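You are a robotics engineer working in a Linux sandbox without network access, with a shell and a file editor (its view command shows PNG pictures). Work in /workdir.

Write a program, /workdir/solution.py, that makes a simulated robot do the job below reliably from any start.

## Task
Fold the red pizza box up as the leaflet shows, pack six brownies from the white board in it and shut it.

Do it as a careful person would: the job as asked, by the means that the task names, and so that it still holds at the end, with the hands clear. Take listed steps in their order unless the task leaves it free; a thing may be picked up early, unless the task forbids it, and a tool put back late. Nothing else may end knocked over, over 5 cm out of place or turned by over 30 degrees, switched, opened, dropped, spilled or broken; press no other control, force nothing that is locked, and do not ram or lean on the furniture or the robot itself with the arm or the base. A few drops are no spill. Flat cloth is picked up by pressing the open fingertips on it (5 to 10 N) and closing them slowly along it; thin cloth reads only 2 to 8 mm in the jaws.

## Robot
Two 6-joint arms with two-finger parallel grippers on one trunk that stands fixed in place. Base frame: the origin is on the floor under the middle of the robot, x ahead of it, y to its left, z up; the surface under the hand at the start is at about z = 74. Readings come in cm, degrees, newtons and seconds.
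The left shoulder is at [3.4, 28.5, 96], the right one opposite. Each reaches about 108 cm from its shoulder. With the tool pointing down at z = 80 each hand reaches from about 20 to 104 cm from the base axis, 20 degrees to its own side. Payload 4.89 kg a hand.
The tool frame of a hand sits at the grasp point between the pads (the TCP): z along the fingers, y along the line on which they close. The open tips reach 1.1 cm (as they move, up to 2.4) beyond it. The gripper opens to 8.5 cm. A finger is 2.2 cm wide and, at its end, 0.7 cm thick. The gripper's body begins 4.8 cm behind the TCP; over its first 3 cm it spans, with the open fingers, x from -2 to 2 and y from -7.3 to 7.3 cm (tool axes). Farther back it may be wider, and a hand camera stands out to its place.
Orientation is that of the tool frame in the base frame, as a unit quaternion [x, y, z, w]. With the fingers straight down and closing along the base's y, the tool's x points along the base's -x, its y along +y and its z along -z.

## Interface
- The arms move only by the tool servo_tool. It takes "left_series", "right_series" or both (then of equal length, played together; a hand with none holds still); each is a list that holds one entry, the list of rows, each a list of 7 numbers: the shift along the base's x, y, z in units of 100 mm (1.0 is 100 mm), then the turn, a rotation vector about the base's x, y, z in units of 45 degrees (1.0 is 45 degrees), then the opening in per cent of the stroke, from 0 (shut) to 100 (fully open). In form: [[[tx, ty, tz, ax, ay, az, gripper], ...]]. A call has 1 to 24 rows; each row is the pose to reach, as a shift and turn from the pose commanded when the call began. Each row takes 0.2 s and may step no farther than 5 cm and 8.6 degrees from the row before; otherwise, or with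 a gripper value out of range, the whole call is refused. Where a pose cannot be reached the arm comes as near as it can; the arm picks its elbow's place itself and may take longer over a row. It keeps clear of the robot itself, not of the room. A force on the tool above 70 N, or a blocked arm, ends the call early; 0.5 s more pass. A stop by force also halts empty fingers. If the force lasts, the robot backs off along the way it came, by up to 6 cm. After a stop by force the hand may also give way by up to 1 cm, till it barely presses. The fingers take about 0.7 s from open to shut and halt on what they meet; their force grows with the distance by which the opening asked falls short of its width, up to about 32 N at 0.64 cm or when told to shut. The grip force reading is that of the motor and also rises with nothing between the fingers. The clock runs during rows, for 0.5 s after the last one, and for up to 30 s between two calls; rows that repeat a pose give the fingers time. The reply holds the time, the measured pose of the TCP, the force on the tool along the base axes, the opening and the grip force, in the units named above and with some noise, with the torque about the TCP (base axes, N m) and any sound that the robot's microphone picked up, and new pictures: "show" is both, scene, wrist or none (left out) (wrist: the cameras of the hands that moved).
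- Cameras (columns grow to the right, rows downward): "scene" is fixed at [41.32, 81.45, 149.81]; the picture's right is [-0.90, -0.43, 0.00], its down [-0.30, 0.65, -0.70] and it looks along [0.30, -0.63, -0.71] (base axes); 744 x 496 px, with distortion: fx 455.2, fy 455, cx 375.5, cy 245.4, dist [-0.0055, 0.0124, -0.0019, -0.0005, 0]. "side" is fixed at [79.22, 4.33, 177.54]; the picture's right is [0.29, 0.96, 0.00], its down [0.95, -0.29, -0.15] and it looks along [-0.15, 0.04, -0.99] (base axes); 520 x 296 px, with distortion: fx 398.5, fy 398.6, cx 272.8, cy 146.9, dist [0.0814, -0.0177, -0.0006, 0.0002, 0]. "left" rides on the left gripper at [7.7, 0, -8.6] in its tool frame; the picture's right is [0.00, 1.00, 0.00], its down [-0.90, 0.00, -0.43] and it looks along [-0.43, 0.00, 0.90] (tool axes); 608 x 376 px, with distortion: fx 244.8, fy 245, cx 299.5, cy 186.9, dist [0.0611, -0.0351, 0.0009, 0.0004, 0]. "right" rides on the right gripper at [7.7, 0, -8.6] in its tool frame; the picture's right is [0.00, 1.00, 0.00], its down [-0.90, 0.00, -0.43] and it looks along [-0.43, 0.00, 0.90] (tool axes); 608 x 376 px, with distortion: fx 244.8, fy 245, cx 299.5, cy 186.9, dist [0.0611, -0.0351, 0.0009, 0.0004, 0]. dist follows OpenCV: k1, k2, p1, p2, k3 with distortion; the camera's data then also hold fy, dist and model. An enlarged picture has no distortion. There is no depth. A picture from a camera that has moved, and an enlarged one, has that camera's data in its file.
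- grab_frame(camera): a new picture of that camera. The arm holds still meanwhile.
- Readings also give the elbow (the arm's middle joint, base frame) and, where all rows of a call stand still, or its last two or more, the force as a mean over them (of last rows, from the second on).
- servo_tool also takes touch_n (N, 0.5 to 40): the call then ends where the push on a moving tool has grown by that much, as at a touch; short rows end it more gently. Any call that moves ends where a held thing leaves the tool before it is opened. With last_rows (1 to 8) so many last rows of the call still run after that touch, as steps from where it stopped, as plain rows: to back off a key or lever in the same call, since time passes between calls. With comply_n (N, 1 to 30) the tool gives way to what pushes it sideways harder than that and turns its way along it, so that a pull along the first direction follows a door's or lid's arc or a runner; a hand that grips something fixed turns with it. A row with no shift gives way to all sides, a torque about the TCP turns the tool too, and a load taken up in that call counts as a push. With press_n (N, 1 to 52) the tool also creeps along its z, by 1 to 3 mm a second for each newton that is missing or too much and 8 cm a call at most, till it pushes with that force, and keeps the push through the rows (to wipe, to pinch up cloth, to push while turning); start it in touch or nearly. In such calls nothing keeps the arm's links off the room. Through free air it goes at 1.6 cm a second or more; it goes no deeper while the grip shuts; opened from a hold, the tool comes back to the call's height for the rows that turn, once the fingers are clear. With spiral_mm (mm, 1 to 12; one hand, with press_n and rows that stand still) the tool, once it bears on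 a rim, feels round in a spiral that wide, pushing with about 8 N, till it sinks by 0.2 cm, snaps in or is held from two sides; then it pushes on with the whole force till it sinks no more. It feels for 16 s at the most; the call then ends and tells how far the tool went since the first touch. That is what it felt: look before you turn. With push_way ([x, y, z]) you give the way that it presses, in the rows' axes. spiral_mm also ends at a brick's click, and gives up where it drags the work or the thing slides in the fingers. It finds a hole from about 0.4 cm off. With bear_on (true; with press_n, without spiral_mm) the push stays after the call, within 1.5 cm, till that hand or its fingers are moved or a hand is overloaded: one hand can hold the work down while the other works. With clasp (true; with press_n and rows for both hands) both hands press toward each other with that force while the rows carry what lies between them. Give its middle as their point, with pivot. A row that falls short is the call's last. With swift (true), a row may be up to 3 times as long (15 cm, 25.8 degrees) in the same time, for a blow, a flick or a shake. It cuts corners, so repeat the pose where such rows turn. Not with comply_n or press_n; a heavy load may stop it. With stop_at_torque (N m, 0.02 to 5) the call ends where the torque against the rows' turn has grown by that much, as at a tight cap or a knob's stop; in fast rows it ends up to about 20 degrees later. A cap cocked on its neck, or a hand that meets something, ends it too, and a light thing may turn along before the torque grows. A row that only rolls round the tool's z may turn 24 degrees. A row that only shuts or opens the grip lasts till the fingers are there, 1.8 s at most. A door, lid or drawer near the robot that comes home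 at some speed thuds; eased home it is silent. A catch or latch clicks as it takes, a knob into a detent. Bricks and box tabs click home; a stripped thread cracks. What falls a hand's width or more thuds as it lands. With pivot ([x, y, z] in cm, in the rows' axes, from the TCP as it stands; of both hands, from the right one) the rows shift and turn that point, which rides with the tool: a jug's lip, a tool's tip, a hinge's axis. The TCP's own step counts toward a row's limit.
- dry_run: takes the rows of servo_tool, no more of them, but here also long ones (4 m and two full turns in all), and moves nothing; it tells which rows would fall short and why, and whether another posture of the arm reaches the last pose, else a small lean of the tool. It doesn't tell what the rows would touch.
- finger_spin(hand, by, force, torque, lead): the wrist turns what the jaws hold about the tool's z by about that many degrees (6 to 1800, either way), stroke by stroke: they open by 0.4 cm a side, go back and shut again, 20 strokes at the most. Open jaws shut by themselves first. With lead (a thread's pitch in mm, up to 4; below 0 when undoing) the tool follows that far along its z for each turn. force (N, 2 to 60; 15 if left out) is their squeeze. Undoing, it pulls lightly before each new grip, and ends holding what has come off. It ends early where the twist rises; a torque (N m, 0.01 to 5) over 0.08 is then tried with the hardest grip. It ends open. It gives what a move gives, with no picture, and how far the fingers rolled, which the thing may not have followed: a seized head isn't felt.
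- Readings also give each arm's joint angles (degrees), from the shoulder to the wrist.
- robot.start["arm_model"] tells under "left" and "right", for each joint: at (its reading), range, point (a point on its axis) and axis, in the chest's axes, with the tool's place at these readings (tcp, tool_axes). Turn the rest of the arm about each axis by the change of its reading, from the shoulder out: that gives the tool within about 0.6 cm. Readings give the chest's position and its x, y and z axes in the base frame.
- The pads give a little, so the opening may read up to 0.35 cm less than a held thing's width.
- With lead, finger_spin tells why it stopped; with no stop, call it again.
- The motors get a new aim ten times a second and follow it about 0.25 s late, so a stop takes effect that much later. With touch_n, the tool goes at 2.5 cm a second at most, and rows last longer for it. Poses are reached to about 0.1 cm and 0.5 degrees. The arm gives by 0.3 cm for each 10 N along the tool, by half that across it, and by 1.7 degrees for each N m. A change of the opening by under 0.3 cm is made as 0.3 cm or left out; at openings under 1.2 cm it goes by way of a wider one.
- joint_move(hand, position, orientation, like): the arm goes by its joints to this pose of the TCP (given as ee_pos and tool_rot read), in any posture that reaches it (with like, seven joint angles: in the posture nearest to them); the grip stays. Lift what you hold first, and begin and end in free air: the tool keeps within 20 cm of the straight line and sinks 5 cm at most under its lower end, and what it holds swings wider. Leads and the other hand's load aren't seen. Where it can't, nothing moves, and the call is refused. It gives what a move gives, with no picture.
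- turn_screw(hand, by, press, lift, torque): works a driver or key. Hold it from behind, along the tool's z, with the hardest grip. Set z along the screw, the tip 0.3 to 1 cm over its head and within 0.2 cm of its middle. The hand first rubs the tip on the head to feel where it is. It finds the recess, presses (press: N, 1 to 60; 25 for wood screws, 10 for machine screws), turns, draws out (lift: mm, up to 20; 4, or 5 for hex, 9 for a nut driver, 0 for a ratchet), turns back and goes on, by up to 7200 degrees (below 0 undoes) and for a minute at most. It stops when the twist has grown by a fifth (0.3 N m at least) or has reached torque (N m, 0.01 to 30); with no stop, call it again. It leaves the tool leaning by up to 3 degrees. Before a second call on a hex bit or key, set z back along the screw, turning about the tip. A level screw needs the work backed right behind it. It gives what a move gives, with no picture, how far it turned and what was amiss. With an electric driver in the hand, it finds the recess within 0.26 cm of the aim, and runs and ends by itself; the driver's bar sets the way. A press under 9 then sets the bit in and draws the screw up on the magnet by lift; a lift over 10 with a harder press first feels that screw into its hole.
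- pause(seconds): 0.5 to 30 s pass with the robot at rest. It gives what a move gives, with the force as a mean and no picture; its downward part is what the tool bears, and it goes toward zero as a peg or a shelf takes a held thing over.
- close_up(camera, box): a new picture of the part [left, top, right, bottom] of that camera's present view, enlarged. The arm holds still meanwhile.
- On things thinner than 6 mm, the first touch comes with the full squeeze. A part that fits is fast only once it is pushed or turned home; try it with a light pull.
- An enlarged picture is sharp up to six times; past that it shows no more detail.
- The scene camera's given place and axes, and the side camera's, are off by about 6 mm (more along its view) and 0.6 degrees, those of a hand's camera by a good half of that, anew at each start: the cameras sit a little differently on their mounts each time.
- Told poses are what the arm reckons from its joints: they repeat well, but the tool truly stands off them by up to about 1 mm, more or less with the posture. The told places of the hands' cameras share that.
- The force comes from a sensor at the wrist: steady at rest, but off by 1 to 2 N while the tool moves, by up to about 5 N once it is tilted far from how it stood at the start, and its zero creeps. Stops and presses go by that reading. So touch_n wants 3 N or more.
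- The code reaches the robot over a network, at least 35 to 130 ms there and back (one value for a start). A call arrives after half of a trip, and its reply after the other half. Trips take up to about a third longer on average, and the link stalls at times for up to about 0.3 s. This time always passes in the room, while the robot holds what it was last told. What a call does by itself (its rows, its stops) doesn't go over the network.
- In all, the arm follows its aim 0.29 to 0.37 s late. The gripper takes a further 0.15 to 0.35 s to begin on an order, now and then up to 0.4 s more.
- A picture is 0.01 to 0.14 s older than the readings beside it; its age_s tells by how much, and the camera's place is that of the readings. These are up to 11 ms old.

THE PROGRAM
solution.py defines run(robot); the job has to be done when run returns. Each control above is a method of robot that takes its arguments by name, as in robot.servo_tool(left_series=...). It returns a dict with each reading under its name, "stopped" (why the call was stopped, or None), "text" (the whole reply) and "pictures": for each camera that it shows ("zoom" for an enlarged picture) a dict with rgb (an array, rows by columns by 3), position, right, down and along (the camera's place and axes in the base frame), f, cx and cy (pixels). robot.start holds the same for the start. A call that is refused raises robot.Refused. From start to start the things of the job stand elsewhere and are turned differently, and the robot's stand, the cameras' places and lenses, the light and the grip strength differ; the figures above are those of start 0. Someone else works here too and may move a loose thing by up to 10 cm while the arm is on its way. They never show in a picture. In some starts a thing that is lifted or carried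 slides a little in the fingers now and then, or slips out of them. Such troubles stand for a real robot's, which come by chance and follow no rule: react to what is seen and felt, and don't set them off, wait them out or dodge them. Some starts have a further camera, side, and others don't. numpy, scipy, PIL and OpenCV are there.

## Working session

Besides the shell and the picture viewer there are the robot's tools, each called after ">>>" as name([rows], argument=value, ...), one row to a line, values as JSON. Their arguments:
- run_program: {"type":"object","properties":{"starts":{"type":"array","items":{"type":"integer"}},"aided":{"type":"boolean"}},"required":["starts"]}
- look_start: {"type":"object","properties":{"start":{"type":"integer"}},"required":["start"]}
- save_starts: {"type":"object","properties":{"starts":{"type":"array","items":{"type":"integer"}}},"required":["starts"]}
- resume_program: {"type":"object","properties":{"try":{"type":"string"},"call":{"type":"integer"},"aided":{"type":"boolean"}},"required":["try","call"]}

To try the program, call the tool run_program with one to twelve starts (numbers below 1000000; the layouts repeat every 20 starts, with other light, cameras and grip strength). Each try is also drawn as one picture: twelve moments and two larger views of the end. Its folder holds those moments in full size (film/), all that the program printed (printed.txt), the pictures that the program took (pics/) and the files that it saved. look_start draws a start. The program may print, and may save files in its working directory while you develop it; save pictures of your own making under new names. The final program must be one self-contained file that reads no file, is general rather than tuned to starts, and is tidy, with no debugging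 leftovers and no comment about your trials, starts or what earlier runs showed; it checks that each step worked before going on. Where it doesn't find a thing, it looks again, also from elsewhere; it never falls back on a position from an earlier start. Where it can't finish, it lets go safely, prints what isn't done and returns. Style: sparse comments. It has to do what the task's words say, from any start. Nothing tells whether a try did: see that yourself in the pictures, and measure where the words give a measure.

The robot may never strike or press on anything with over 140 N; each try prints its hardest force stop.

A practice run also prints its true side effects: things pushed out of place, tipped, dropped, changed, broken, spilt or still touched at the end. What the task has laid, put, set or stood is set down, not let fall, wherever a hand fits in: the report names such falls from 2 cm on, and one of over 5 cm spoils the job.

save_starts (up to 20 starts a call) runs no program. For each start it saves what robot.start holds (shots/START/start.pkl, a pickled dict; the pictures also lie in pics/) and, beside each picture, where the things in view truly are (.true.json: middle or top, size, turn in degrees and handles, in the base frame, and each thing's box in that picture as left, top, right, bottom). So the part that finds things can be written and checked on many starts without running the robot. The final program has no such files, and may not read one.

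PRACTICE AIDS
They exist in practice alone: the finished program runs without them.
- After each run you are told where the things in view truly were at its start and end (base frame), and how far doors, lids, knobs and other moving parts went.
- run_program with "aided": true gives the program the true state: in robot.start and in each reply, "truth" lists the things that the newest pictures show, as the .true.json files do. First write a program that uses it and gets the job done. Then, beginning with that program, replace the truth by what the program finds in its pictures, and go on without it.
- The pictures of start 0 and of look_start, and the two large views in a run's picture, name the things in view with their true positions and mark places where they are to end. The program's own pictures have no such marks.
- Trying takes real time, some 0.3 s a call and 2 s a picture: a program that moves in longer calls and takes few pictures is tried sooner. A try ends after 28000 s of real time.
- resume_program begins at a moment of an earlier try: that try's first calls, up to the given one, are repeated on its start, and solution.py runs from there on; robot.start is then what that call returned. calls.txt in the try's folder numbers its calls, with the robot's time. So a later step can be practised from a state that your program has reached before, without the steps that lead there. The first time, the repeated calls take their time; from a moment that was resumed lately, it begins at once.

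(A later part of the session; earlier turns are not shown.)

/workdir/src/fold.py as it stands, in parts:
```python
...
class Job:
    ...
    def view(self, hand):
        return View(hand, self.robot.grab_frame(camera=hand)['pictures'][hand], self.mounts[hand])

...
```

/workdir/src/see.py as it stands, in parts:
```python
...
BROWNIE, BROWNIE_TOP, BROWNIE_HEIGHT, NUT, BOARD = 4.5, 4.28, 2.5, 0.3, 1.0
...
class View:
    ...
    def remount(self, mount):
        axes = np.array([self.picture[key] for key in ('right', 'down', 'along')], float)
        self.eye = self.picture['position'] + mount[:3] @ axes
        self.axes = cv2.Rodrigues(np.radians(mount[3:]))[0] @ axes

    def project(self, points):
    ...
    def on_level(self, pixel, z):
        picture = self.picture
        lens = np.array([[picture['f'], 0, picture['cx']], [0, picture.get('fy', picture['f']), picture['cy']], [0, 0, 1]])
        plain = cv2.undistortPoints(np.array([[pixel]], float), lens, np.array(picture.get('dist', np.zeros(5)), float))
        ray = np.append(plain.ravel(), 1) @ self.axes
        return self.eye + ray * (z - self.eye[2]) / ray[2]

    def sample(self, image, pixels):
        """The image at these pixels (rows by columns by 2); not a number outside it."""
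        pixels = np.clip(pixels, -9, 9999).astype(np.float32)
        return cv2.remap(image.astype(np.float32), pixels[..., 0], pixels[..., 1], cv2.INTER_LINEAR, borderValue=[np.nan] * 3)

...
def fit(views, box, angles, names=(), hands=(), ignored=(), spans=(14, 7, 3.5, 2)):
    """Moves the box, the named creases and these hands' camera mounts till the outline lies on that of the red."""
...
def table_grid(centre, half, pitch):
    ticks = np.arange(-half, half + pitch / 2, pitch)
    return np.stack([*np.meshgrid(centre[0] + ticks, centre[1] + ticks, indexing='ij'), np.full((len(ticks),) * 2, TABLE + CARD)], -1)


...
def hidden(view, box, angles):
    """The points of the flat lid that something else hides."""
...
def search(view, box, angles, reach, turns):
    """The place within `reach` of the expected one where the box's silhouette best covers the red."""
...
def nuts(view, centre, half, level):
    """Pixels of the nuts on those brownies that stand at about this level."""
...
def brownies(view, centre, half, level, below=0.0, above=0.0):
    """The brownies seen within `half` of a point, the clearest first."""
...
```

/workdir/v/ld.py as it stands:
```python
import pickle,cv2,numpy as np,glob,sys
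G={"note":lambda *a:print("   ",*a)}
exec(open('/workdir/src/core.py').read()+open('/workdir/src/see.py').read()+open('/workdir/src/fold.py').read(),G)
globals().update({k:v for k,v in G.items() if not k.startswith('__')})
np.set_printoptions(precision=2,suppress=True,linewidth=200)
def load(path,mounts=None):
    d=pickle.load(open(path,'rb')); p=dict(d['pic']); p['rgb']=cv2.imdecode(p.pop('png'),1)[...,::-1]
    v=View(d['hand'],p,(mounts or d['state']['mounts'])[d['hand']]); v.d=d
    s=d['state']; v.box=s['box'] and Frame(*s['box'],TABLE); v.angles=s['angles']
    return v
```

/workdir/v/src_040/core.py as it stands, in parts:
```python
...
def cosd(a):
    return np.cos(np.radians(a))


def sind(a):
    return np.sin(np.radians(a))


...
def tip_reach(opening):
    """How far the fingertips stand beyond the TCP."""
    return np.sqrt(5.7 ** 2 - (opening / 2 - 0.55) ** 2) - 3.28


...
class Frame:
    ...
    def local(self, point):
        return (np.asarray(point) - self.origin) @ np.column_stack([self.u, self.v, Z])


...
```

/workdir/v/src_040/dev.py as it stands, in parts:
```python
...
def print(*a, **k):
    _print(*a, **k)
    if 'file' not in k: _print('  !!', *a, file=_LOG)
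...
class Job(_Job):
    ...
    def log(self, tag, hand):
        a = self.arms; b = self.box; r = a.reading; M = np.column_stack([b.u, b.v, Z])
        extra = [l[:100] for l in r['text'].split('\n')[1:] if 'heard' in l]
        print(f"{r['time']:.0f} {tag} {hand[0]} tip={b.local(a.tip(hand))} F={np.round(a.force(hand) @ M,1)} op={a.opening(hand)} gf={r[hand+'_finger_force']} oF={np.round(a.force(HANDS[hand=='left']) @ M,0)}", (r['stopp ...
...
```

View /workdir/v/ih.png

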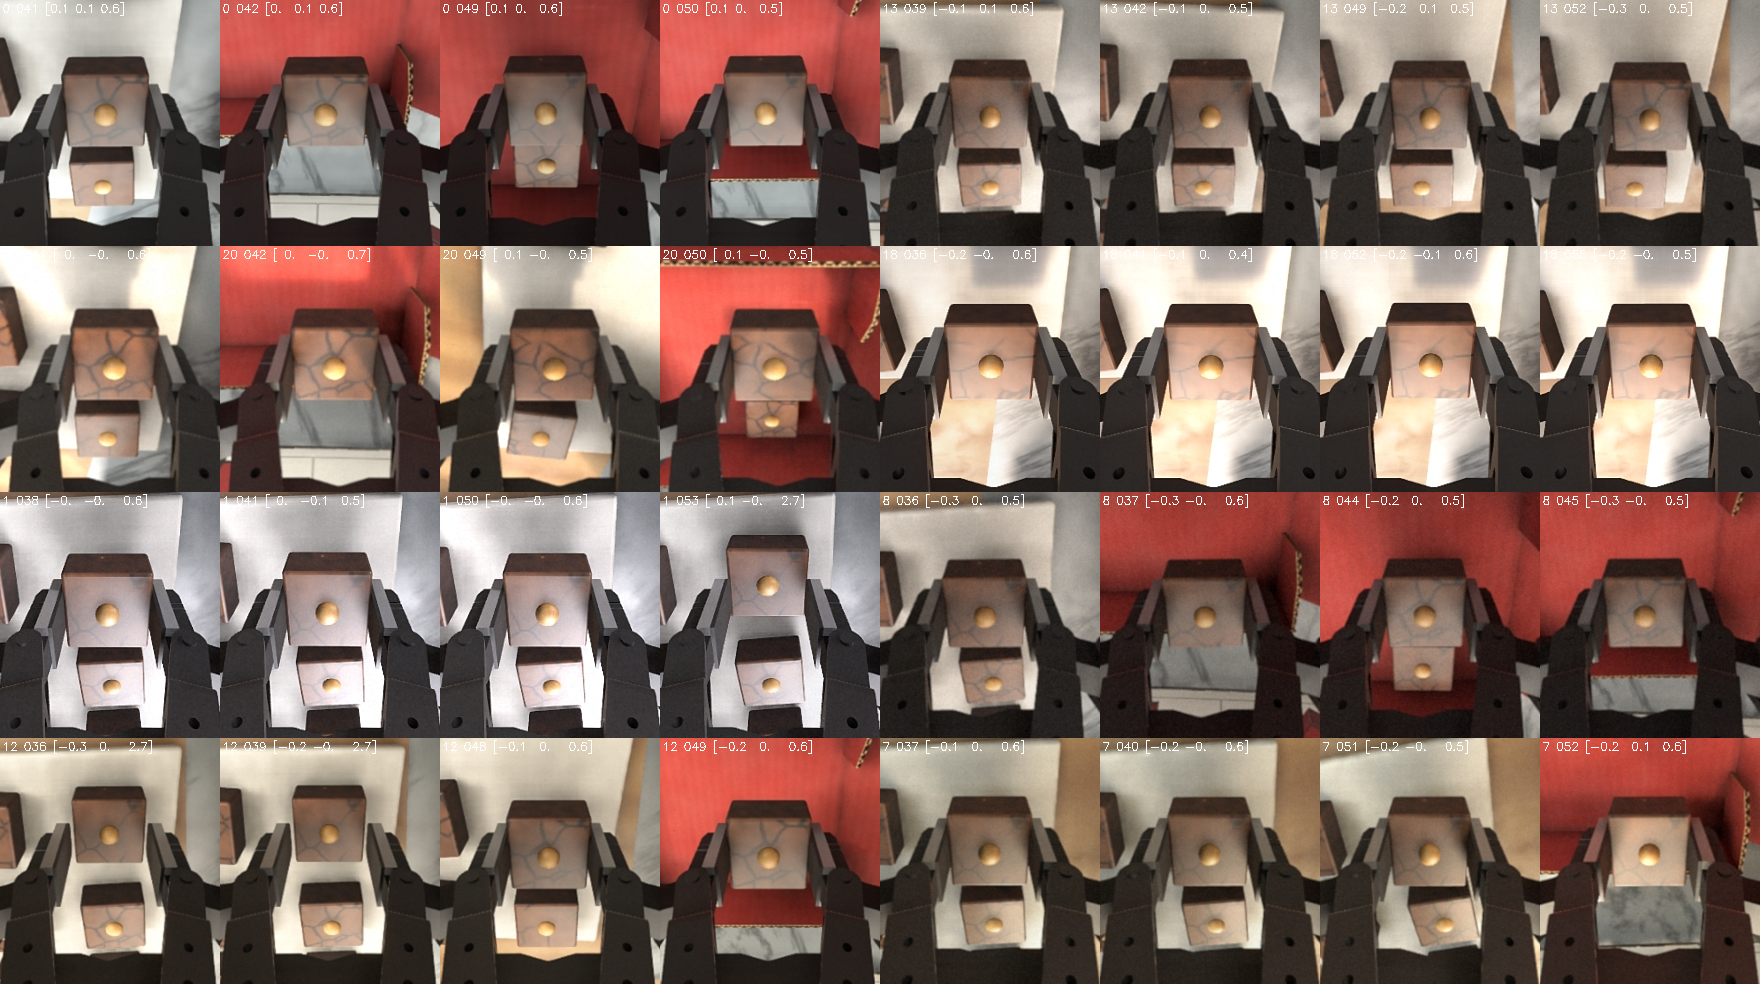

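```bash
cd /workdir/v && cat > ih3.py <<'E'
from ld import *
import pickle
R=pickle.load(open('ih_rows.pkl','rb'))
res=[]
for p,off in R:
    v=load(p); d=v.d
    P,q,o=d['aim']['right']; q=Rotation.from_quat(q)
    tip=P+q.apply([0,0,tip_reach(o)])
    level=tip[2]-0.5
    N=[q.inv().apply(v.on_level(n,level+2.8)-tip) for n in nuts(v,tip,4.5,level)]
    N=[n for n in N if abs(n[1])<0.9 and -1.5<n[0]<2.5]
    if len(N)!=1 or abs(N[0][0]-off[0])>0.3: print(p,off,[n[:2] for n in N])
    else: res.append((int(p.split('/')[2][9:]),*(N[0][:2]-off[:2])))
res=np.array(res); print(len(res))
for s in np.unique(res[:,0]): print(s,res[res[:,0]==s,1:].mean(0),res[res[:,0]==s,1:].std(0))
E
python3 ih3.py; cd ../runs; for s in 12 1 7 18; do echo == $s; grep -E "brownie r|!!" 041_start$s/log.txt | tail -32 | cut -c1-150; done
```

```text
../runs/041_start13/view039.pkl [-0.09  0.05  0.6 ] []
../runs/041_start13/view043.pkl [-0.05  0.17  0.57] []
../runs/041_start13/view046.pkl [-0.14  0.12  0.5 ] []
../runs/041_start13/view049.pkl [-0.2   0.09  0.5 ] []
../runs/041_start13/view052.pkl [-0.32  0.04  0.5 ] []
../runs/041_start13/view055.pkl [-0.16  0.01  0.5 ] []
../runs/041_start13/view058.pkl [-0.16  0.1   0.5 ] []
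../runs/041_start13/view061.pkl [-0.25  0.07  0.5 ] []
../runs/041_start13/view064.pkl [-0.15  0.03  0.5 ] []
../runs/041_start13/view067.pkl [-0.06  0.07  0.5 ] []
../runs/041_start13/view070.pkl [-0.2   0.07  0.6 ] []
../runs/041_start13/view073.pkl [-0.08  0.16  0.5 ] []
../runs/041_start13/view076.pkl [-0.12  0.08  0.5 ] []
../runs/041_start13/view079.pkl [-0.13  0.05  0.5 ] []
../runs/041_start20/view053.pkl [-0.01 -0.08  0.6 ] []
../runs/041_start20/view056.pkl [-0.07  0.04  0.6 ] []
../runs/041_start20/view059.pkl [ 0.01 -0.01  0.6 ] []
../runs/041_start20/view062.pkl [-0.03 -0.05  0.6 ] []
../runs/041_start20/view085.pkl [-0.01  0.02  0.5 ] []
../runs/041_start20/view088.pkl [-0.05 -0.02  0.6 ] []
../runs/041_start18/view036.pkl [-0.19 -0.01  0.6 ] []
../runs/041_start18/view041.pkl [-0.13  0.02  0.4 ] []
../runs/041_start18/view046.pkl [-0.22 -0.02  0.5 ] []
../runs/041_start18/view049.pkl [-0.26 -0.06  0.6 ] []
../runs/041_start18/view052.pkl [-0.16 -0.06  0.6 ] []
../runs/041_start18/view055.pkl [-0.18 -0.02  0.5 ] []
../runs/041_start18/view058.pkl [-0.2  -0.02  0.5 ] []
../runs/041_start18/view061.pkl [-0.22 -0.04  0.5 ] []
../runs/041_start18/view064.pkl [-0.23 -0.03  0.6 ] []
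../runs/041_start18/view067.pkl [-0.25 -0.06  0.6 ] []
../runs/041_start18/view070.pkl [-0.14 -0.01  0.6 ] []
../runs/041_start18/view073.pkl [-0.21 -0.05  0.6 ] []
../runs/041_start1/view038.pkl [-0.02 -0.02  0.6 ] []
../runs/041_start1/view041.pkl [ 0.02 -0.06  0.5 ] []
../runs/041_start1/view044.pkl [ 0.04 -0.07  0.6 ] []
../runs/041_start1/view047.pkl [ 0.03 -0.03  0.6 ] []
../runs/041_start1/view050.pkl [-0.02 -0.04  0.6 ] []
../runs/041_start1/view053.pkl [ 0.06 -0.    2.7 ] []
../runs/041_start1/view056.pkl [-0.08 -0.06  0.5 ] []
../runs/041_start1/view059.pkl [-0.08 -0.03  0.6 ] []
../runs/041_start1/view062.pkl [-0.1  -0.07  0.6 ] [array([0.25, 0.2 ])]
../runs/041_start1/view065.pkl [-0.16  0.06  0.5 ] []
../runs/041_start1/view068.pkl [-0.06 -0.03  0.5 ] [array([0.28, 0.2 ])]
../runs/041_start1/view071.pkl [-0.1  -0.04  0.6 ] [array([0.31, 0.18])]
../runs/041_start1/view074.pkl [-0.09 -0.09  0.5 ] [array([0.26, 0.13])]
../runs/041_start1/view075.pkl [-0.08  0.03  0.53] []
../runs/041_start1/view078.pkl [-0.26 -0.01  0.5 ] [array([-0.69,  0.61]), array([-0.14,  0.01])]
../runs/041_start8/view036.pkl [-0.34  0.01  0.5 ] [array([0.02, 0.08])]
../runs/041_start8/view065.pkl [-0.25  0.01  0.63] [array([0.06, 0.09])]
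../runs/041_start12/view036.pkl [-0.26  0.04  2.7 ] []
../runs/041_start12/view039.pkl [-0.22 -0.03  2.7 ] []
../runs/041_start12/view052.pkl [-0.23  0.07  0.5 ] []
../runs/041_start12/view056.pkl [-0.08 -0.01  0.5 ] []
../runs/041_start12/view062.pkl [-0.04 -0.01  0.5 ] []
../runs/041_start12/view079.pkl [-0.13 -0.03  0.5 ] []
../runs/041_start7/view037.pkl [-0.14  0.05  0.6 ] [array([-0.62,  0.86])]
../runs/041_start7/view040.pkl [-0.24 -0.01  0.6 ] [array([-0.66,  0.77])]
../runs/041_start7/view043.pkl [-0.2  -0.01  0.6 ] [array([-0.55,  0.73])]
../runs/041_start7/view046.pkl [-0.27 -0.04  0.5 ] [array([-0.67,  0.87])]
../runs/041_start7/view052.pkl [-0.23  0.08  0.64] []
../runs/041_start7/view055.pkl [-0.38  7.25  2.8 ] []
../runs/041_start7/view059.pkl [-0.45  0.11  0.56] []
../runs/041_start7/view062.pkl [-0.32 -0.01  0.5 ] []
../runs/041_start7/view065.pkl [-0.31  0.05  0.6 ] []
../runs/041_start7/view068.pkl [-0.29  0.06  0.4 ] []
../runs/041_start7/view071.pkl [-0.19  0.08  0.6 ] []
../runs/041_start7/view074.pkl [-0.16  0.    0.5 ] []
../runs/041_start7/view077.pkl [-0.18 -0.03  0.5 ] []
85
0.0 [-0.1  -0.04] [0.04 0.04]
7.0 [-0.12  0.81] [0.04 0.06]
8.0 [0.23 0.11] [0.04 0.04]
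12.0 [ 0.14 -0.08] [0.07 0.06]
13.0 [0.19 0.25] [0. 0.]
20.0 [-0.    0.09] [0.05 0.03]
== 12
365 brownie r tip=[ -0.52 -20.04   1.47] F=[-0.3  0.1  0.4] op=4.24 gf=0.1 oF=[ 0. -1.  1.] 
  !! brownie: the brownie is not in the hand
378 brownie r tip=[ -0.45 -20.12   1.47] F=[-0.8  0.4  0.5] op=4.24 gf=0.0 oF=[ 0. -1.  1.] 
  !! brownie: the brownie is not in the hand
389 brownie r tip=[ -0.47 -20.18   1.46] F=[-0.8  1.   0.3] op=4.2 gf=1.3 oF=[ 0. -1.  2.] 
405 brownie r tip=[  7.38 -20.87   1.52] F=[-0.2  0.4  1.7] op=3.76 gf=17.9 oF=[ 0. -1.  1.] 
  !! brownie: stopped in row 2 (right hand): the held thing left the tool; the commanded pose is now the measured one
416 brownie r tip=[  7.51 -20.93   1.53] F=[-0.3  0.6  1.1] op=4.12 gf=1.5 oF=[ 1. -1.  1.] 
432 brownie r tip=[-1.28  3.7   0.86] F=[-0.3 -0.1  1.1] op=4.0 gf=1.7 oF=[ 0. -0.  1.] 
  !! brownie: the brownie is not in the hand
446 brownie r tip=[-1.69  4.2   0.83] F=[-0.5  0.5  1.6] op=4.0 gf=1.4 oF=[ 1. -1.  1.] 
  !! brownie: the brownie is not in the hand
458 brownie r tip=[-1.68  4.01  0.88] F=[-0.5  0.9  1. ] op=4.0 gf=1.6 oF=[ 1. -1.  1.] 
  !! brownie: the brownie is not in the hand
472 brownie r tip=[-1.64  3.72  0.79] F=[-0.5  0.7 -0.1] op=4.12 gf=1.0 oF=[ 1. -1.  1.] 
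  !! brownie: the brownie is not in the hand
484 brownie r tip=[-1.65  3.45  0.78] F=[ 0.2 -0.2  1.2] op=4.16 gf=1.3 oF=[ 1. -1.  1.] 
498 brownie r tip=[ -1.17 -27.98   1.56] F=[-0.7 -0.   0.3] op=3.96 gf=12.9 oF=[ 1. -0.  1.] 
  !! brownie: stopped in row 2 (right hand): the held thing left the tool; the commanded pose is now the measured one
513 brownie r tip=[ -1.29 -27.97   1.51] F=[-0.7  1.6  1.1] op=4.12 gf=0.6 oF=[ 1. -0.  1.] 
529 brownie r tip=[-0.8   3.71  0.78] F=[-0.6  1.3  1.6] op=4.16 gf=1.2 oF=[ 1. -0.  1.] 
546 brownie r tip=[  6.72 -28.7    1.52] F=[-0.3  1.   0.3] op=4.12 gf=0.8 oF=[ 1. -0.  1.] 
  !! brownie: the brownie is not in the hand
  !! Stopped: only 3 brownies are in the box. Not done: packing six brownies, shutting the lid.
== 1
389 brownie r tip=[  0.88 -20.18   1.52] F=[ 0.1 -0.4  1.8] op=4.16 gf=1.6 oF=[ 4.  1. -1.] 
  !! brownie: the brownie is not in the hand
401 brownie r tip=[  0.94 -20.23   1.52] F=[ 0.1 -0.4  1.8] op=4.04 gf=2.4 oF=[ 4.  1. -1.] 
  !! brownie: the brownie is not in the hand
414 brownie r tip=[  0.99 -20.2    1.55] F=[-0.1 -0.7  1.5] op=4.12 gf=2.3 oF=[ 4.  1. -1.] 
  !! brownie: the brownie is not in the hand
426 brownie r tip=[  1.   -20.08   1.52] F=[ 0.8 -0.2  1.6] op=4.16 gf=1.6 oF=[ 4.  1. -1.] 
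  !! brownie: the brownie is not in the hand
439 brownie r tip=[  0.87 -19.97   1.57] F=[-0.7 -0.9  3.3] op=4.04 gf=2.6 oF=[ 4.  1. -1.] 
  !! brownie: the brownie is not in the hand
452 brownie r tip=[  0.98 -19.95   1.51] F=[-0.2 -0.4  1.4] op=4.08 gf=2.6 oF=[ 4.  1. -1.] 
  !! brownie: the brownie is not in the hand
465 brownie r tip=[  0.86 -19.86   1.52] F=[-0.1 -0.6  2. ] op=4.0 gf=2.2 oF=[ 3.  1. -1.] 
  !! brownie: the brownie is not in the hand
478 brownie r tip=[  0.85 -19.8    1.55] F=[-0.1  0.   1.4] op=4.08 gf=1.6 oF=[ 4.  1. -1.] 
  !! brownie: the brownie is not in the hand
493 brownie r tip=[  0.89 -19.75   1.53] F=[-0.4 -0.4  0.3] op=4.24 gf=3.9 oF=[ 4.  1. -1.] 
  !! brownie: the brownie is not in the hand
507 brownie r tip=[  0.91 -19.59   1.51] F=[ 0.3 -0.5  0.1] op=4.16 gf=0.6 oF=[ 3.  1. -1.] 
  !! brownie: the brownie is not in the hand
520 brownie r tip=[  1.03 -19.46   1.48] F=[ 0.1 -0.4  0.8] op=4.04 gf=1.6 oF=[ 3.  1. -1.] 
  !! brownie: the brownie is not in the hand
532 brownie r tip=[  1.16 -19.33   1.52] F=[-0.  -1.   1.3] op=4.08 gf=1.4 oF=[ 4.  1. -1.] 
  !! brownie: the brownie is not in the hand
546 brownie r tip=[  1.22 -19.2    1.49] F=[-0.3 -0.8  1.6] op=4.04 gf=1.8 oF=[ 4.  1. -1.] 
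  !! brownie: the brownie is not in the hand
564 brownie r tip=[  5.96 -22.95   1.54] F=[-0.2 -0.6  1.2] op=4.08 gf=1.6 oF=[ 4.  1. -1.] 
  !! brownie: the brownie is not in the hand
  !! Stopped: only 1 brownies are in the box. Not done: packing six brownies, shutting the lid.
== 7
  !! near wall: the edge slipped off the finger
398 brownie r tip=[  1.98 -20.04   1.58] F=[ 1.6 -0.8  0.8] op=4.09 gf=1.9 oF=[ 0. -0. -1.] 
  !! brownie: the brownie is not in the hand
411 brownie r tip=[  1.95 -19.99   1.61] F=[ 1.5 -0.5  0.7] op=4.0 gf=1.8 oF=[ 0.  0. -1.] 
  !! brownie: the brownie is not in the hand
424 brownie r tip=[  1.96 -19.95   1.57] F=[ 1.5 -0.1  0.8] op=4.15 gf=1.9 oF=[-0. -0. -1.] 
  !! brownie: the brownie is not in the hand
436 brownie r tip=[  1.84 -19.85   1.55] F=[ 0.7 -0.2  1.9] op=4.09 gf=2.0 oF=[-0. -1. -1.] 
  !! brownie: the brownie is not in the hand
451 brownie r tip=[  1.88 -19.78   1.56] F=[ 0.8 -0.5  0.6] op=3.44 gf=8.7 oF=[ 0. -0. -1.] 
  !! brownie: stopped in row 2 (right hand): the held thing left the tool; the commanded pose is now the measured one
464 brownie r tip=[  2.03 -19.77   1.54] F=[ 1.3 -0.1 -0.1] op=3.97 gf=1.3 oF=[ 0. -0. -1.] 
  !! brownie: the brownie is not in the hand
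480 brownie r tip=[  1.12 -28.02   1.54] F=[ 1.9 -0.1  0.2] op=4.15 gf=0.0 oF=[ 0. -0. -1.] 
  !! brownie: the brownie is not in the hand
495 brownie r tip=[  2.43 -20.81   1.45] F=[ 2.1  0.3 -0.9] op=4.15 gf=0.5 oF=[ 0. -0. -1.] 
  !! brownie: the brownie is not in the hand
514 brownie r tip=[  9.28 -28.64   1.52] F=[ 1.7 -0.3 -0.8] op=4.15 gf=0.5 oF=[ 0. -0. -0.] 
  !! brownie: the brownie is not in the hand
527 brownie r tip=[  9.22 -28.57   1.53] F=[0.7 0.  0.7] op=4.03 gf=1.2 oF=[ 0. -0. -1.] 
  !! brownie: the brownie is not in the hand
544 brownie r tip=[  9.27 -28.31   1.46] F=[ 1.9  0.  -0.3] op=4.12 gf=0.5 oF=[ 0. -1. -1.] 
  !! brownie: the brownie is not in the hand
561 brownie r tip=[  9.23 -28.16   1.5 ] F=[ 1.3 -0.2 -0.1] op=4.15 gf=0.7 oF=[ 0. -0. -1.] 
  !! brownie: the brownie is not in the hand
576 brownie r tip=[  9.12 -28.01   1.51] F=[ 1.  -0.5 -0.2] op=4.15 gf=1.1 oF=[ 0. -0. -0.] 
  !! brownie: the brownie is not in the hand
591 brownie r tip=[  9.14 -27.9    1.55] F=[ 1.  -0.6  0.3] op=4.0 gf=2.0 oF=[ 0. -0. -1.] 
  !! brownie: the brownie is not in the hand
  !! Stopped: only 2 brownies are in the box. Not done: packing six brownies, shutting the lid.
== 18
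372 brownie r tip=[ -0.14 -19.79   1.56] F=[-0.3  0.2  0.7] op=4.16 gf=1.3 oF=[-0.  0.  0.] 
  !! brownie: the brownie is not in the hand
384 brownie r tip=[ -0.13 -19.96   1.6 ] F=[-0.7  0.2  2.5] op=3.88 gf=19.4 oF=[0. 0. 1.] 
  !! brownie: stopped in row 2 (right hand): the held thing left the tool; the commanded pose is now the measured one
398 brownie r tip=[ -0.12 -19.84   1.54] F=[-0.1  0.2 -0.3] op=4.12 gf=1.1 oF=[-0.  1.  0.] 
  !! brownie: the brownie is not in the hand
410 brownie r tip=[ -0.28 -19.8    1.54] F=[0.2 1.  0.3] op=3.76 gf=14.5 oF=[-0.  1.  0.] 
  !! brownie: stopped in row 2 (right hand): the held thing left the tool; the commanded pose is now the measured one
424 brownie r tip=[ -0.24 -19.73   1.5 ] F=[ 0.2  0.9 -0.5] op=4.16 gf=1.6 oF=[-0.  1.  0.] 
  !! brownie: the brownie is not in the hand
436 brownie r tip=[ -0.23 -19.73   1.53] F=[ 0.3  1.1 -0.2] op=3.96 gf=1.2 oF=[0. 1. 0.] 
  !! brownie: the brownie is not in the hand
449 brownie r tip=[ -0.26 -19.73   1.55] F=[0.6 0.6 0.5] op=3.96 gf=1.7 oF=[0. 0. 0.] 
  !! brownie: the brownie is not in the hand
461 brownie r tip=[ -0.29 -19.75   1.53] F=[0.1 0.8 0.4] op=3.96 gf=1.1 oF=[0. 0. 1.] 
  !! brownie: the brownie is not in the hand
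474 brownie r tip=[ -0.29 -19.72   1.53] F=[0.9 0.4 0.9] op=3.96 gf=2.1 oF=[0. 0. 0.] 
  !! brownie: the brownie is not in the hand
487 brownie r tip=[ -0.31 -19.73   1.5 ] F=[0.3 0.7 0.1] op=3.96 gf=1.4 oF=[0. 1. 0.] 
  !! brownie: the brownie is not in the hand
499 brownie r tip=[ -0.3  -19.75   1.53] F=[ 0.2  0.7 -0.2] op=3.96 gf=1.4 oF=[0. 1. 0.] 
  !! brownie: the brownie is not in the hand
512 brownie r tip=[ -0.35 -19.75   1.53] F=[0.  0.7 0. ] op=3.96 gf=2.1 oF=[-0.  1.  1.] 
  !! brownie: the brownie is not in the hand
524 brownie r tip=[ -0.34 -19.73   1.52] F=[ 0.   0.5 -0.3] op=4.0 gf=1.8 oF=[-0.  1.  0.] 
  !! brownie: the brownie is not in the hand
536 brownie r tip=[ -0.4  -19.73   1.58] F=[-0.1  0.4  0. ] op=3.96 gf=1.8 oF=[1. 1. 1.] 
  !! brownie: the brownie is not in the hand
  !! Stopped: only 0 brownies are in the box. Not done: packing six brownies, shutting the lid.
```

```bash
cd /workdir/runs; head -5 041_start18/calls.txt | cut -c1-250; awk '$0 ~ /3(7[0-9]|8[0-9])\./' 041_start18/calls.txt | cut -c1-260 | head -40; ls 041_start18 | grep -v view | head -30
```

```text
1 1.3 s servo_tool
2 3.5 s servo_tool
3 3.6 s grab_frame
4 3.7 s grab_frame
5 6.4 s servo_tool
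196 370.6 s servo_tool
197 371.9 s servo_tool
198 373.0 s servo_tool
199 373.1 s grab_frame
200 374.1 s servo_tool
201 375.8 s servo_tool
202 376.7 s servo_tool
203 378.5 s servo_tool
204 378.5 s grab_frame
205 380.8 s servo_tool
206 380.8 s grab_frame
207 383.3 s servo_tool
208 384.4 s servo_tool
209 385.4 s servo_tool
210 386.4 s servo_tool
211 387.9 s servo_tool
212 388.8 s servo_tool
calls.txt
film
film.png
log.txt
pics
printed.txt
s01_taken.jpg
s02_roll.jpg
s03_pinched.jpg
s04_end.jpg
solution.py
```

```bash
cd /workdir; grep -n -i "brownie" -A12 v/src_037/*.py | grep -n -E "4\.2|4\.1|4\.0|SQUEEZE|grip" | head -20
```

```text
15:v/src_037/dev.py:82:TRUE_BROWNIES = {0: [(72.7, -10.0, 103.0), (64.8, -11.4, 102.0), (56.9, -12.7, 97.0), (74.1, -17.9, 95.0), (66.2, -19.2, 105.0), (58.3, -20.6, 94.0)], 1: [(53.5, -3.2, 80.0), (61.4, -4.3, 84.0), (69.3, -5.4, 85.0), (52.4, -11.1, 77.0), (60.3, -12.2, 87.0), (68.2, -13.3, 78.0)], 2: [(59.2, -15.9, -90.0), (51.2, -16.6, -80.0), (43.3, -17.3, -89.0), (59.9, -23.9, -87.0), (52.0, -24.6, -83.0), (44.0, -25.3, -82.0)], 3: [(63.3, -13.5, 96.0), (55.3, -13.9, 95.0), (47.3, -14.4, 91.0), (63.8, -21.5, 89.0), (55.8, -21.9, 98.0), (47.8, -22.4, 88.0)], 4: [(64.7, -15.4, 79.0), (72.6, -16.6, 83.0), (80.5, -17.8, 84.0), (63.5, -23.3, 76.0), (71.5, -24.5, 86.0), (79.4, -25.7, 77.0)], 5: [(63.4, -18.9, -112.0), (71.0, -21.4, -103.0), (78.6, -23.8, -113.0), (60.9, -26.5, -105.0), (68.6, -29.0, -106.0), (76.2, -31.4, -110.0)], 6: [(47.9, -10.0, -180.0), (55.9, -10.4, 173.0), (47.5, -18.0, 179.0), (55.5, -18.4, -178.0), (47.1, -26.0, 175.0), (55.1, -26.4, 172.0)], 7: [(53.9, -14.4, 82.0), (61.8, -15.3, 86.0), (69.8, -16.1, 87.0), (53.0, -22.4, 79.0), (61.0, -23.2, 89.0), (68.9, -24.1, 80.0)], 8: [(45.6, -5.9, 78.0), (53.5, -7.4, 82.0), (61.4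, -8.8, 83.0), (44.2, -13.8, 75.0), (52.1, -15.2, 85.0), (60.0, -16.7, 76.0)], 9: [(48.6, -15.7, 79.0), (56.4, -17.0, 83.0), (64.3, -18.3, 84.0), (47.2, -23.5, 76.0), (55.1, -24.9, 86.0), (63.0, -26.2, 77.0)], 10: [(52.1, -9.3, 87.0), (60.1, -9.4, 91.0), (68.1, -9.6, 92.0), (51.9, -17.3, 84.0), (59.9, -17.4, 94.0), (67.9, -17.6, 85.0)], 11: [(73.7, -6.4, 94.0), (57.7, -6.5, 89.0), (65.7, -6.5, 93.0), (73.7, -14.4, 87.0), (65.7, -14.5, 96.0), (57.7, -14.5, 86.0)], 12: [(56.9, -15.3, 82.0), (64.8, -16.1, 86.0), (72.8, -16.8, 87.0), (56.1, -23.2, 79.0), (64.0, -24.0, 89.0), (72.0, -24.8, 80.0)], 13: [(45.3, -19.2, 75.0), (53.1, -20.9, 79.0), (60.9, -22.7, 80.0), (43.6, -27.0, 72.0), (51.4, -28.7, 82.0), (59.2, -30.5, 73.0)], 14: [(49.7, -6.1, 1.0), (41.7, -6.5, -2.0), (50.1, -14.1, 5.0), (42.1, -14.5, 8.0), (50.5, -22.1, 6.0), (42.5, -22.5, -1.0)], 15: [(69.0, -7.8, 97.0), (61.0, -8.4, 96.0), (53.0, -9.0, 92.0), (69.6, -15.8, 90.0), (61.6, -16.4, 99.0), (53.6, -17.0, 89.0)], 16: [(39.7, -11.2, 80.0), (47.6, -12.3, 84.0), (55.5, -13.4, 85.0), (38.6, -19.2, 77.0), (46.5, -20.3, 87.0), (54.4, -21.4, 78.0)], 17: [(54.4, -5.7, 0.0), (46.4, -6.1, -3.0), (54.7, -13.7, 4.0), (46.7, -14.0, 7.0), (55.0, -21.7, 5.0), (47.0, -22.0, -2.0)], 18: [(46.2, -1.1, -178.0), (38.3, -2.0, -171.0), (47.1, -9.1, -169.0), (39.1, -9.9, -172.0), (47.9, -17.0, -179.0), (40.0, -17.9, -176.0)], 19: [(70.3, -7.5, 106.0), (62.5, -9.3, 105.0), (54.7, -11.1, 101.0), (72.1, -15.3, 99.0), (64.3, -17.1, 108.0), (56.5, -18.9, 98.0)]}
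```

```bash
cd /workdir/v && cat > ih4.py <<'E'
from ld import *
import pickle
R=pickle.load(open('ih_rows.pkl','rb'))
seen=set(); ims=[]
for p,off in R:
    st=p.split('/')[2][9:]
    if st in seen or abs(off[2]-0.5)>0.3: continue
    seen.add(st)
    v=load(p); d=v.d
    P,q,o=d['aim']['right']; q=Rotation.from_quat(q)
    tip=P+q.apply([0,0,tip_reach(o)])
    print(st,d['state']['mounts'],v.picture['cx'],v.picture['f'])
    im=cv2.resize(v.picture['rgb'][130:330,200:400][...,::-1],None,fx=2,fy=2)
    for m,c in ((d['state']['mounts']['right'],(0,255,0)),(np.zeros(6),(255,0,0))):
        v.remount(m)
        pts=tip+q.apply(off+np.array([[0,0,-2.8],[2.2,2.2,-2.5],[-2.2,2.2,-2.5],[2.2,-2.2,-2.5],[-2.2,-2.2,-2.5]]))
        for x,y in v.project(pts): cv2.circle(im,(int((x-200)*2),int((y-130)*2)),3,c,-1)
    cv2.putText(im,st,(2,20),0,0.7,(0,255,255),2)
    ims.append(im)
cv2.imwrite('ih.png',np.vstack([np.hstack(ims[i:i+4]) for i in range(0,len(ims),4)]))
E
python3 ih4.py
```

```text
0 {'left': array([ 0.15,  0.03,  0.52, -0.06,  0.19,  0.51]), 'right': array([ 0.22,  0.32, -0.69, -0.55, -0.37, -0.09])} 299.5 244.8
13 {'left': array([ 0.07,  0.02,  0.37, -0.2 ,  0.24,  0.07]), 'right': array([ 0.1 ,  0.12, -0.69, -0.11,  0.17, -0.14])} 299.5 244.8
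20 {'left': array([-0.11, -0.24,  0.32,  0.38,  0.15, -0.09]), 'right': array([-0.09,  0.16, -0.37, -0.32, -0.08,  0.05])} 299.5 244.8
18 {'left': array([-0.09,  0.17, -0.03, -0.27,  0.19, -0.22]), 'right': array([-0.07,  0.22,  0.29,  0.23, -0.18, -0.26])} 299.5 244.8
1 {'left': array([-0.07,  0.23, -0.12,  0.06,  0.14, -0.16]), 'right': array([ 0.14, -0.1 , -0.11,  0.09, -0.01,  0.07])} 299.5 244.8
8 {'left': array([ 0.33, -0.26,  0.34,  0.25,  0.27, -0.19]), 'right': array([ 0.32, -0.14, -1.1 ,  0.04,  0.22, -0.69])} 299.5 244.8
12 {'left': array([ 0.13,  0.24, -0.27,  0.16,  0.25,  0.01]), 'right': array([ 0.06, -0.01, -0.76, -0.1 , -0.02, -0.11])} 299.5 244.8
7 {'left': array([0.23, 0.13, 0.01, 0.09, 0.15, 0.05]), 'right': array([ 0.03,  0.23, -0.55,  0.05,  0.1 , -0.2 ])} 299.5 244.8
```

View /workdir/v/ih.png

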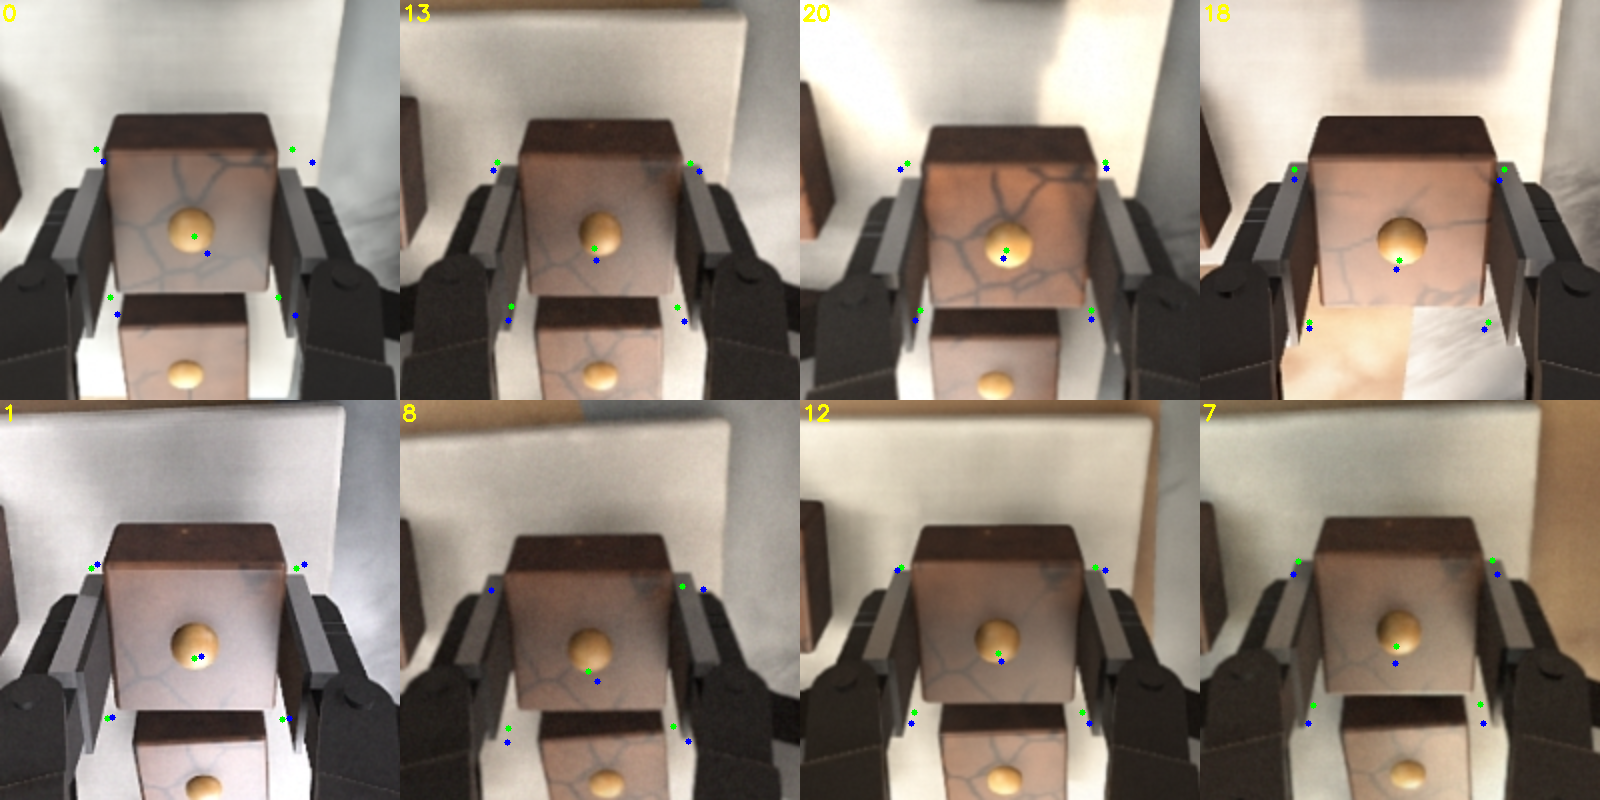

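```bash
cd /workdir/v && cat > nt.py <<'E'
from ld import *
import pickle
R=dict(pickle.load(open('ih_rows.pkl','rb')))
def nuts2(view, centre, half, level):
    pitch = 0.15
    grid = table_grid(centre, half, pitch)
    grid[..., 2] = level + BROWNIE_HEIGHT + NUT
    pixels = view.project(grid)
    rgb = cv2.GaussianBlur(np.nan_to_num(view.sample(view.rgb, pixels), nan=255), (0, 0), 0.22 / pitch)
    ring = np.array([np.roll(rgb, np.rint(1.3 / pitch * np.array([cosd(a), sind(a)])).astype(int), (0, 1)) for a in range(0, 360, 30)])
    (r, g, b), crust = rgb.transpose(2, 0, 1), np.median(ring, 0)
    yellow = (g - b - (ring[..., 1] - ring[..., 2]).max(0)) / (g + 10)
    bright = (rgb[..., :2].sum(-1) + 10) / (ring[..., :2].sum(-1).max(0) + 10)
    return pixels,yellow,bright,(r,g,b),crust,grid
rows=[]
for p,off in R.items():
    if abs(off[2]-0.5)>0.3: continue
    v=load(p); d=v.d
    P,q,o=d['aim']['right']; q=Rotation.from_quat(q)
    tip=P+q.apply([0,0,tip_reach(o)])
    level=tip[2]-0.5
    px,ye,br,_,_,grid=nuts2(v,tip,4.5,level)
    loc=q.inv().apply((grid-tip).reshape(-1,3)).reshape(grid.shape)
    win=(abs(loc[...,1])<0.9)&(loc[...,0]>-1.5)&(loc[...,0]<3)
    k=np.unravel_index(np.where(win,ye,-9).argmax(),ye.shape)
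    far=np.linalg.norm(loc-loc[k],axis=-1)>0.9
    rows.append((int(p.split('/')[2][9:]),ye[k],br[k],np.where(win&far,ye,-9).max(),*(loc[k][:2]-off[:2])))
rows=np.array(rows)
for s in np.unique(rows[:,0]):
    r=rows[rows[:,0]==s,1:]; print(s,'min',r.min(0),'max',r.max(0))
E
python3 nt.py
```

```text
Traceback (most recent call last):
  File "/workdir/v/nt.py", line 1, in <module>
    from ld import *
  File "/workdir/v/ld.py", line 3, in <module>
    exec(open('/workdir/src/core.py').read()+open('/workdir/src/see.py').read()+open('/workdir/src/fold.py').read(),G)
    ~~~~^^^^^^^^^^^^^^^^^^^^^^^^^^^^^^^^^^^^^^^^^^^^^^^^^^^^^^^^^^^^^^^^^^^^^^^^^^^^^^^^^^^^^^^^^^^^^^^^^^^^^^^^^^^^^^
  File "<string>", line 6, in <module>
  File "scipy/spatial/_ckdtree.pyx", line 11, in init scipy.spatial._ckdtree
  File "/workdir/v/nt.py", line 18, in <module>
    v=load(p); d=v.d
      ^^^^
NameError: name 'load' is not defined. Did you mean: 'float'?
```

```bash
cd /workdir/v && mv nt.py nut_t.py && rm -rf __pycache__/nt* && python3 nut_t.py
```

```text
0.0 min [ 0.22  0.97 -0.02  0.21 -0.14] max [0.23 1.11 0.   0.43 0.02]
1.0 min [ 0.17  0.75 -0.02  0.39 -0.15] max [0.24 1.13 0.05 0.77 0.03]
7.0 min [ 0.14  0.81 -0.04  0.46 -0.06] max [ 0.2   0.97 -0.    0.76  0.17]
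8.0 min [ 0.21  0.91 -0.01  0.61 -0.01] max [0.23 1.04 0.02 0.81 0.21]
12.0 min [ 0.22  0.97 -0.05  0.37 -0.19] max [ 0.25  1.1  -0.    0.63  0.03]
13.0 min [ 0.21  0.86 -0.02  0.48 -0.02] max [0.24 0.99 0.02 0.66 0.25]
18.0 min [ 0.17  0.8  -0.02  0.5   0.01] max [ 0.18  0.9  -0.    0.71  0.1 ]
20.0 min [ 0.21  0.92 -0.04  0.05 -0.01] max [0.25 1.38 0.03 0.46 0.23]
```

```bash
cd /workdir/v && cat > nut_u.py <<'E'
from ld import *
import pickle,collections
old=G['nuts']
def new(view, centre, half, level):
    pitch = 0.15
    grid = table_grid(centre, half, pitch)
    grid[..., 2] = level + BROWNIE_HEIGHT + NUT
    pixels = view.project(grid)
    r, g, b = cv2.GaussianBlur(np.nan_to_num(view.sample(view.rgb, pixels), nan=255), (0, 0), 0.22 / pitch).transpose(2, 0, 1)
    shifts = np.rint(1.3 / pitch * np.array([(cosd(a), sind(a)) for a in range(0, 360, 30)])).astype(int)
    ring = np.array([np.roll([r, g, b], shift, (1, 2)) for shift in shifts])
    yellow, crust = (g - b - (ring[:, 1] - ring[:, 2]).max(0)) / (g + 10), np.median(ring, 0)
    found = (yellow > TH) & (r > g) & (g > 0.6 * r) & (crust[0] > crust[1]) & (crust[1] > 0.5 * crust[0])
    count, labels = cv2.connectedComponents(found.astype(np.uint8))
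    return [np.average(pixels[labels == k], 0, yellow[labels == k]) for k in range(1, count)]
TH=0.05
stat=collections.defaultdict(lambda:np.zeros(4,int)); errs=collections.defaultdict(list)
for st in (0,13,20,18,1,8,12,7,2,11,14,33):
  n=0
  for p in sorted(glob.glob(f'../runs/041_start{st}/view*.pkl')):
    d=pickle.load(open(p,'rb'))
    if d['hand']!='right' or d['aim']['right'][2]<5: continue
    k=int(p[-7:-4])
    if not (k==2 or (k>33 and k%4==0)): continue
    v=load(p)
    T=[t for t in d['truth'] if t['name']=='brownie']
    for level in (75.0,74.3):
        tt=[np.array(t['centre'][:2]) for t in T if abs(t['foot_top_z'][0]-level)<0.3]
        vis=[t for t in tt if (lambda x:10<x[0]<598 and 10<x[1]<230)(v.project(np.append(t,level+2.8)))]
        if not vis: continue
        c=np.append(np.mean(vis,0),0)
        for name,f in (('old',old),('new',new)):
            G['nuts']=f
            N=f(v,c,22,level)
            B=brownies(v,c,22,level)
            hit=sum(any(np.linalg.norm(b.foot[:2]-t)<0.8 for b in B) for t in vis)
            allt=[np.array(t['centre'][:2]) for t in T]
            fp=[b for b in B if all(np.linalg.norm(b.foot[:2]-t)>1.5 for t in allt)]
            stat[name,st,k==2]+=np.array([len(vis),hit,len(fp),len(N)])
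for st in (0,13,20,18,1,8,12,7,2,11,14,33): print(st,'survey',stat['old',st,True],stat['new',st,True],'later',stat['old',st,False],stat['new',st,False])
E
time python3 nut_u.py
```

```text
0 survey [2 2 0 6] [2 1 0 6] later [18 18  0 92] [18 18  0 62]
13 survey [6 6 0 6] [6 6 0 6] later [29 29  0 66] [29 29  0 48]
20 survey [2 2 0 6] [2 2 0 6] later [30 26  0 54] [30 29  0 55]
18 survey [6 4 0 6] [6 3 0 5] later [35 35  0 43] [35 35  0 43]
1 survey [4 4 0 4] [4 4 0 6] later [18 18  0 35] [18 18  0 47]
8 survey [6 6 0 6] [6 6 0 6] later [0 0 0 0] [0 0 0 0]
12 survey [3 3 0 7] [3 3 0 6] later [12 12  2 23] [12 12  0 27]
7 survey [4 3 0 6] [4 4 0 7] later [16 16  0 54] [16 16  0 48]
2 survey [6 2 0 6] [6 2 0 6] later [0 0 0 0] [0 0 0 0]
11 survey [2 2 0 5] [2 2 0 6] later [0 0 0 0] [0 0 0 0]
14 survey [6 6 0 6] [6 6 0 6] later [0 0 0 0] [0 0 0 0]
33 survey [6 4 0 6] [6 4 0 6] later [0 0 0 0] [0 0 0 0]
real	0m35.534s
user	0m33.167s
sys	0m2.683s
```

```bash
cd /workdir/v && grep -n "hidden" ../runs/041_start{0,13,20,33}/log.txt; grep -B1 "hidden" ../runs/041_start{0,13}/log.txt | cut -c1-160; cat > hd.py <<'E'
from ld import *
import re
ims=[]
for st in (0,13,20):
    L=open(f'../runs/041_start{st}/log.txt').read().split('\n')
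    for i,l in enumerate(L):
        if 'hidden' in l:
            n=int(re.search(r'look#(\d+)',L[i-1]).group(1))
            v=load(f'../runs/041_start{st}/view{n:03d}.pkl')
            m=fit([v],v.box,v.angles)
            P=hidden(v,m.box,v.angles)
            loc=np.array([m.box.local(p) for p in P]) if len(P) else np.zeros((1,3))
            print(st,n,len(P),loc.min(0),loc.max(0))
            im=v.picture['rgb'][...,::-1].copy()
            for x,y in v.project(P) if len(P) else []: im[int(y),int(x)]=(0,255,0)
            ims.append(im)
cv2.imwrite('ih.png',np.vstack([np.hstack(ims[i:i+2]) for i in range(0,len(ims),2)]))
E
python3 hd.py
```

```text
../runs/041_start0/log.txt:14:    hidden 49
../runs/041_start0/log.txt:28:    hidden 0
../runs/041_start13/log.txt:13:    hidden 103
../runs/041_start13/log.txt:27:    hidden 0
../runs/041_start20/log.txt:13:    hidden 45
../runs/041_start20/log.txt:19:    hidden 1
../runs/041_start33/log.txt:14:    hidden 95
../runs/041_start0/log.txt-30 look#13 l [67.07 21.24] -16.8 q=184/220=0.84 d=0.05 err=[-0.03 -0.16] 0.2 
../runs/041_start0/log.txt:    hidden 49
--
../runs/041_start0/log.txt-68 look#16 l [67.05 21.22] -16.9 q=197/218=0.90 d=0.04 err=[-0.05 -0.08] 0.1 
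../runs/041_start0/log.txt:    hidden 0
--
../runs/041_start13/log.txt-20 look#11 l [52.83 15.29] -16.8 q=184/218=0.84 d=0.05 err=[ 0.03 -0.11] 0.2 
../runs/041_start13/log.txt:    hidden 103
--
../runs/041_start13/log.txt-58 look#14 l [52.9  15.27] -16.8 q=196/218=0.90 d=0.05 err=[ 0.1  -0.03] 0.2 
../runs/041_start13/log.txt:    hidden 0
0 13 49 [11.3  27.76  0.3 ] [12.57 30.52  0.3 ]
0 16 0 [0. 0. 0.] [0. 0. 0.]
13 11 103 [10.29 27.83  0.3 ] [12.57 31.71  0.3 ]
13 14 0 [0. 0. 0.] [0. 0. 0.]
20 11 45 [11.29 28.05  0.3 ] [12.58 30.57  0.3 ]
20 15 1 [12.56 29.54  0.3 ] [12.56 29.54  0.3 ]
```

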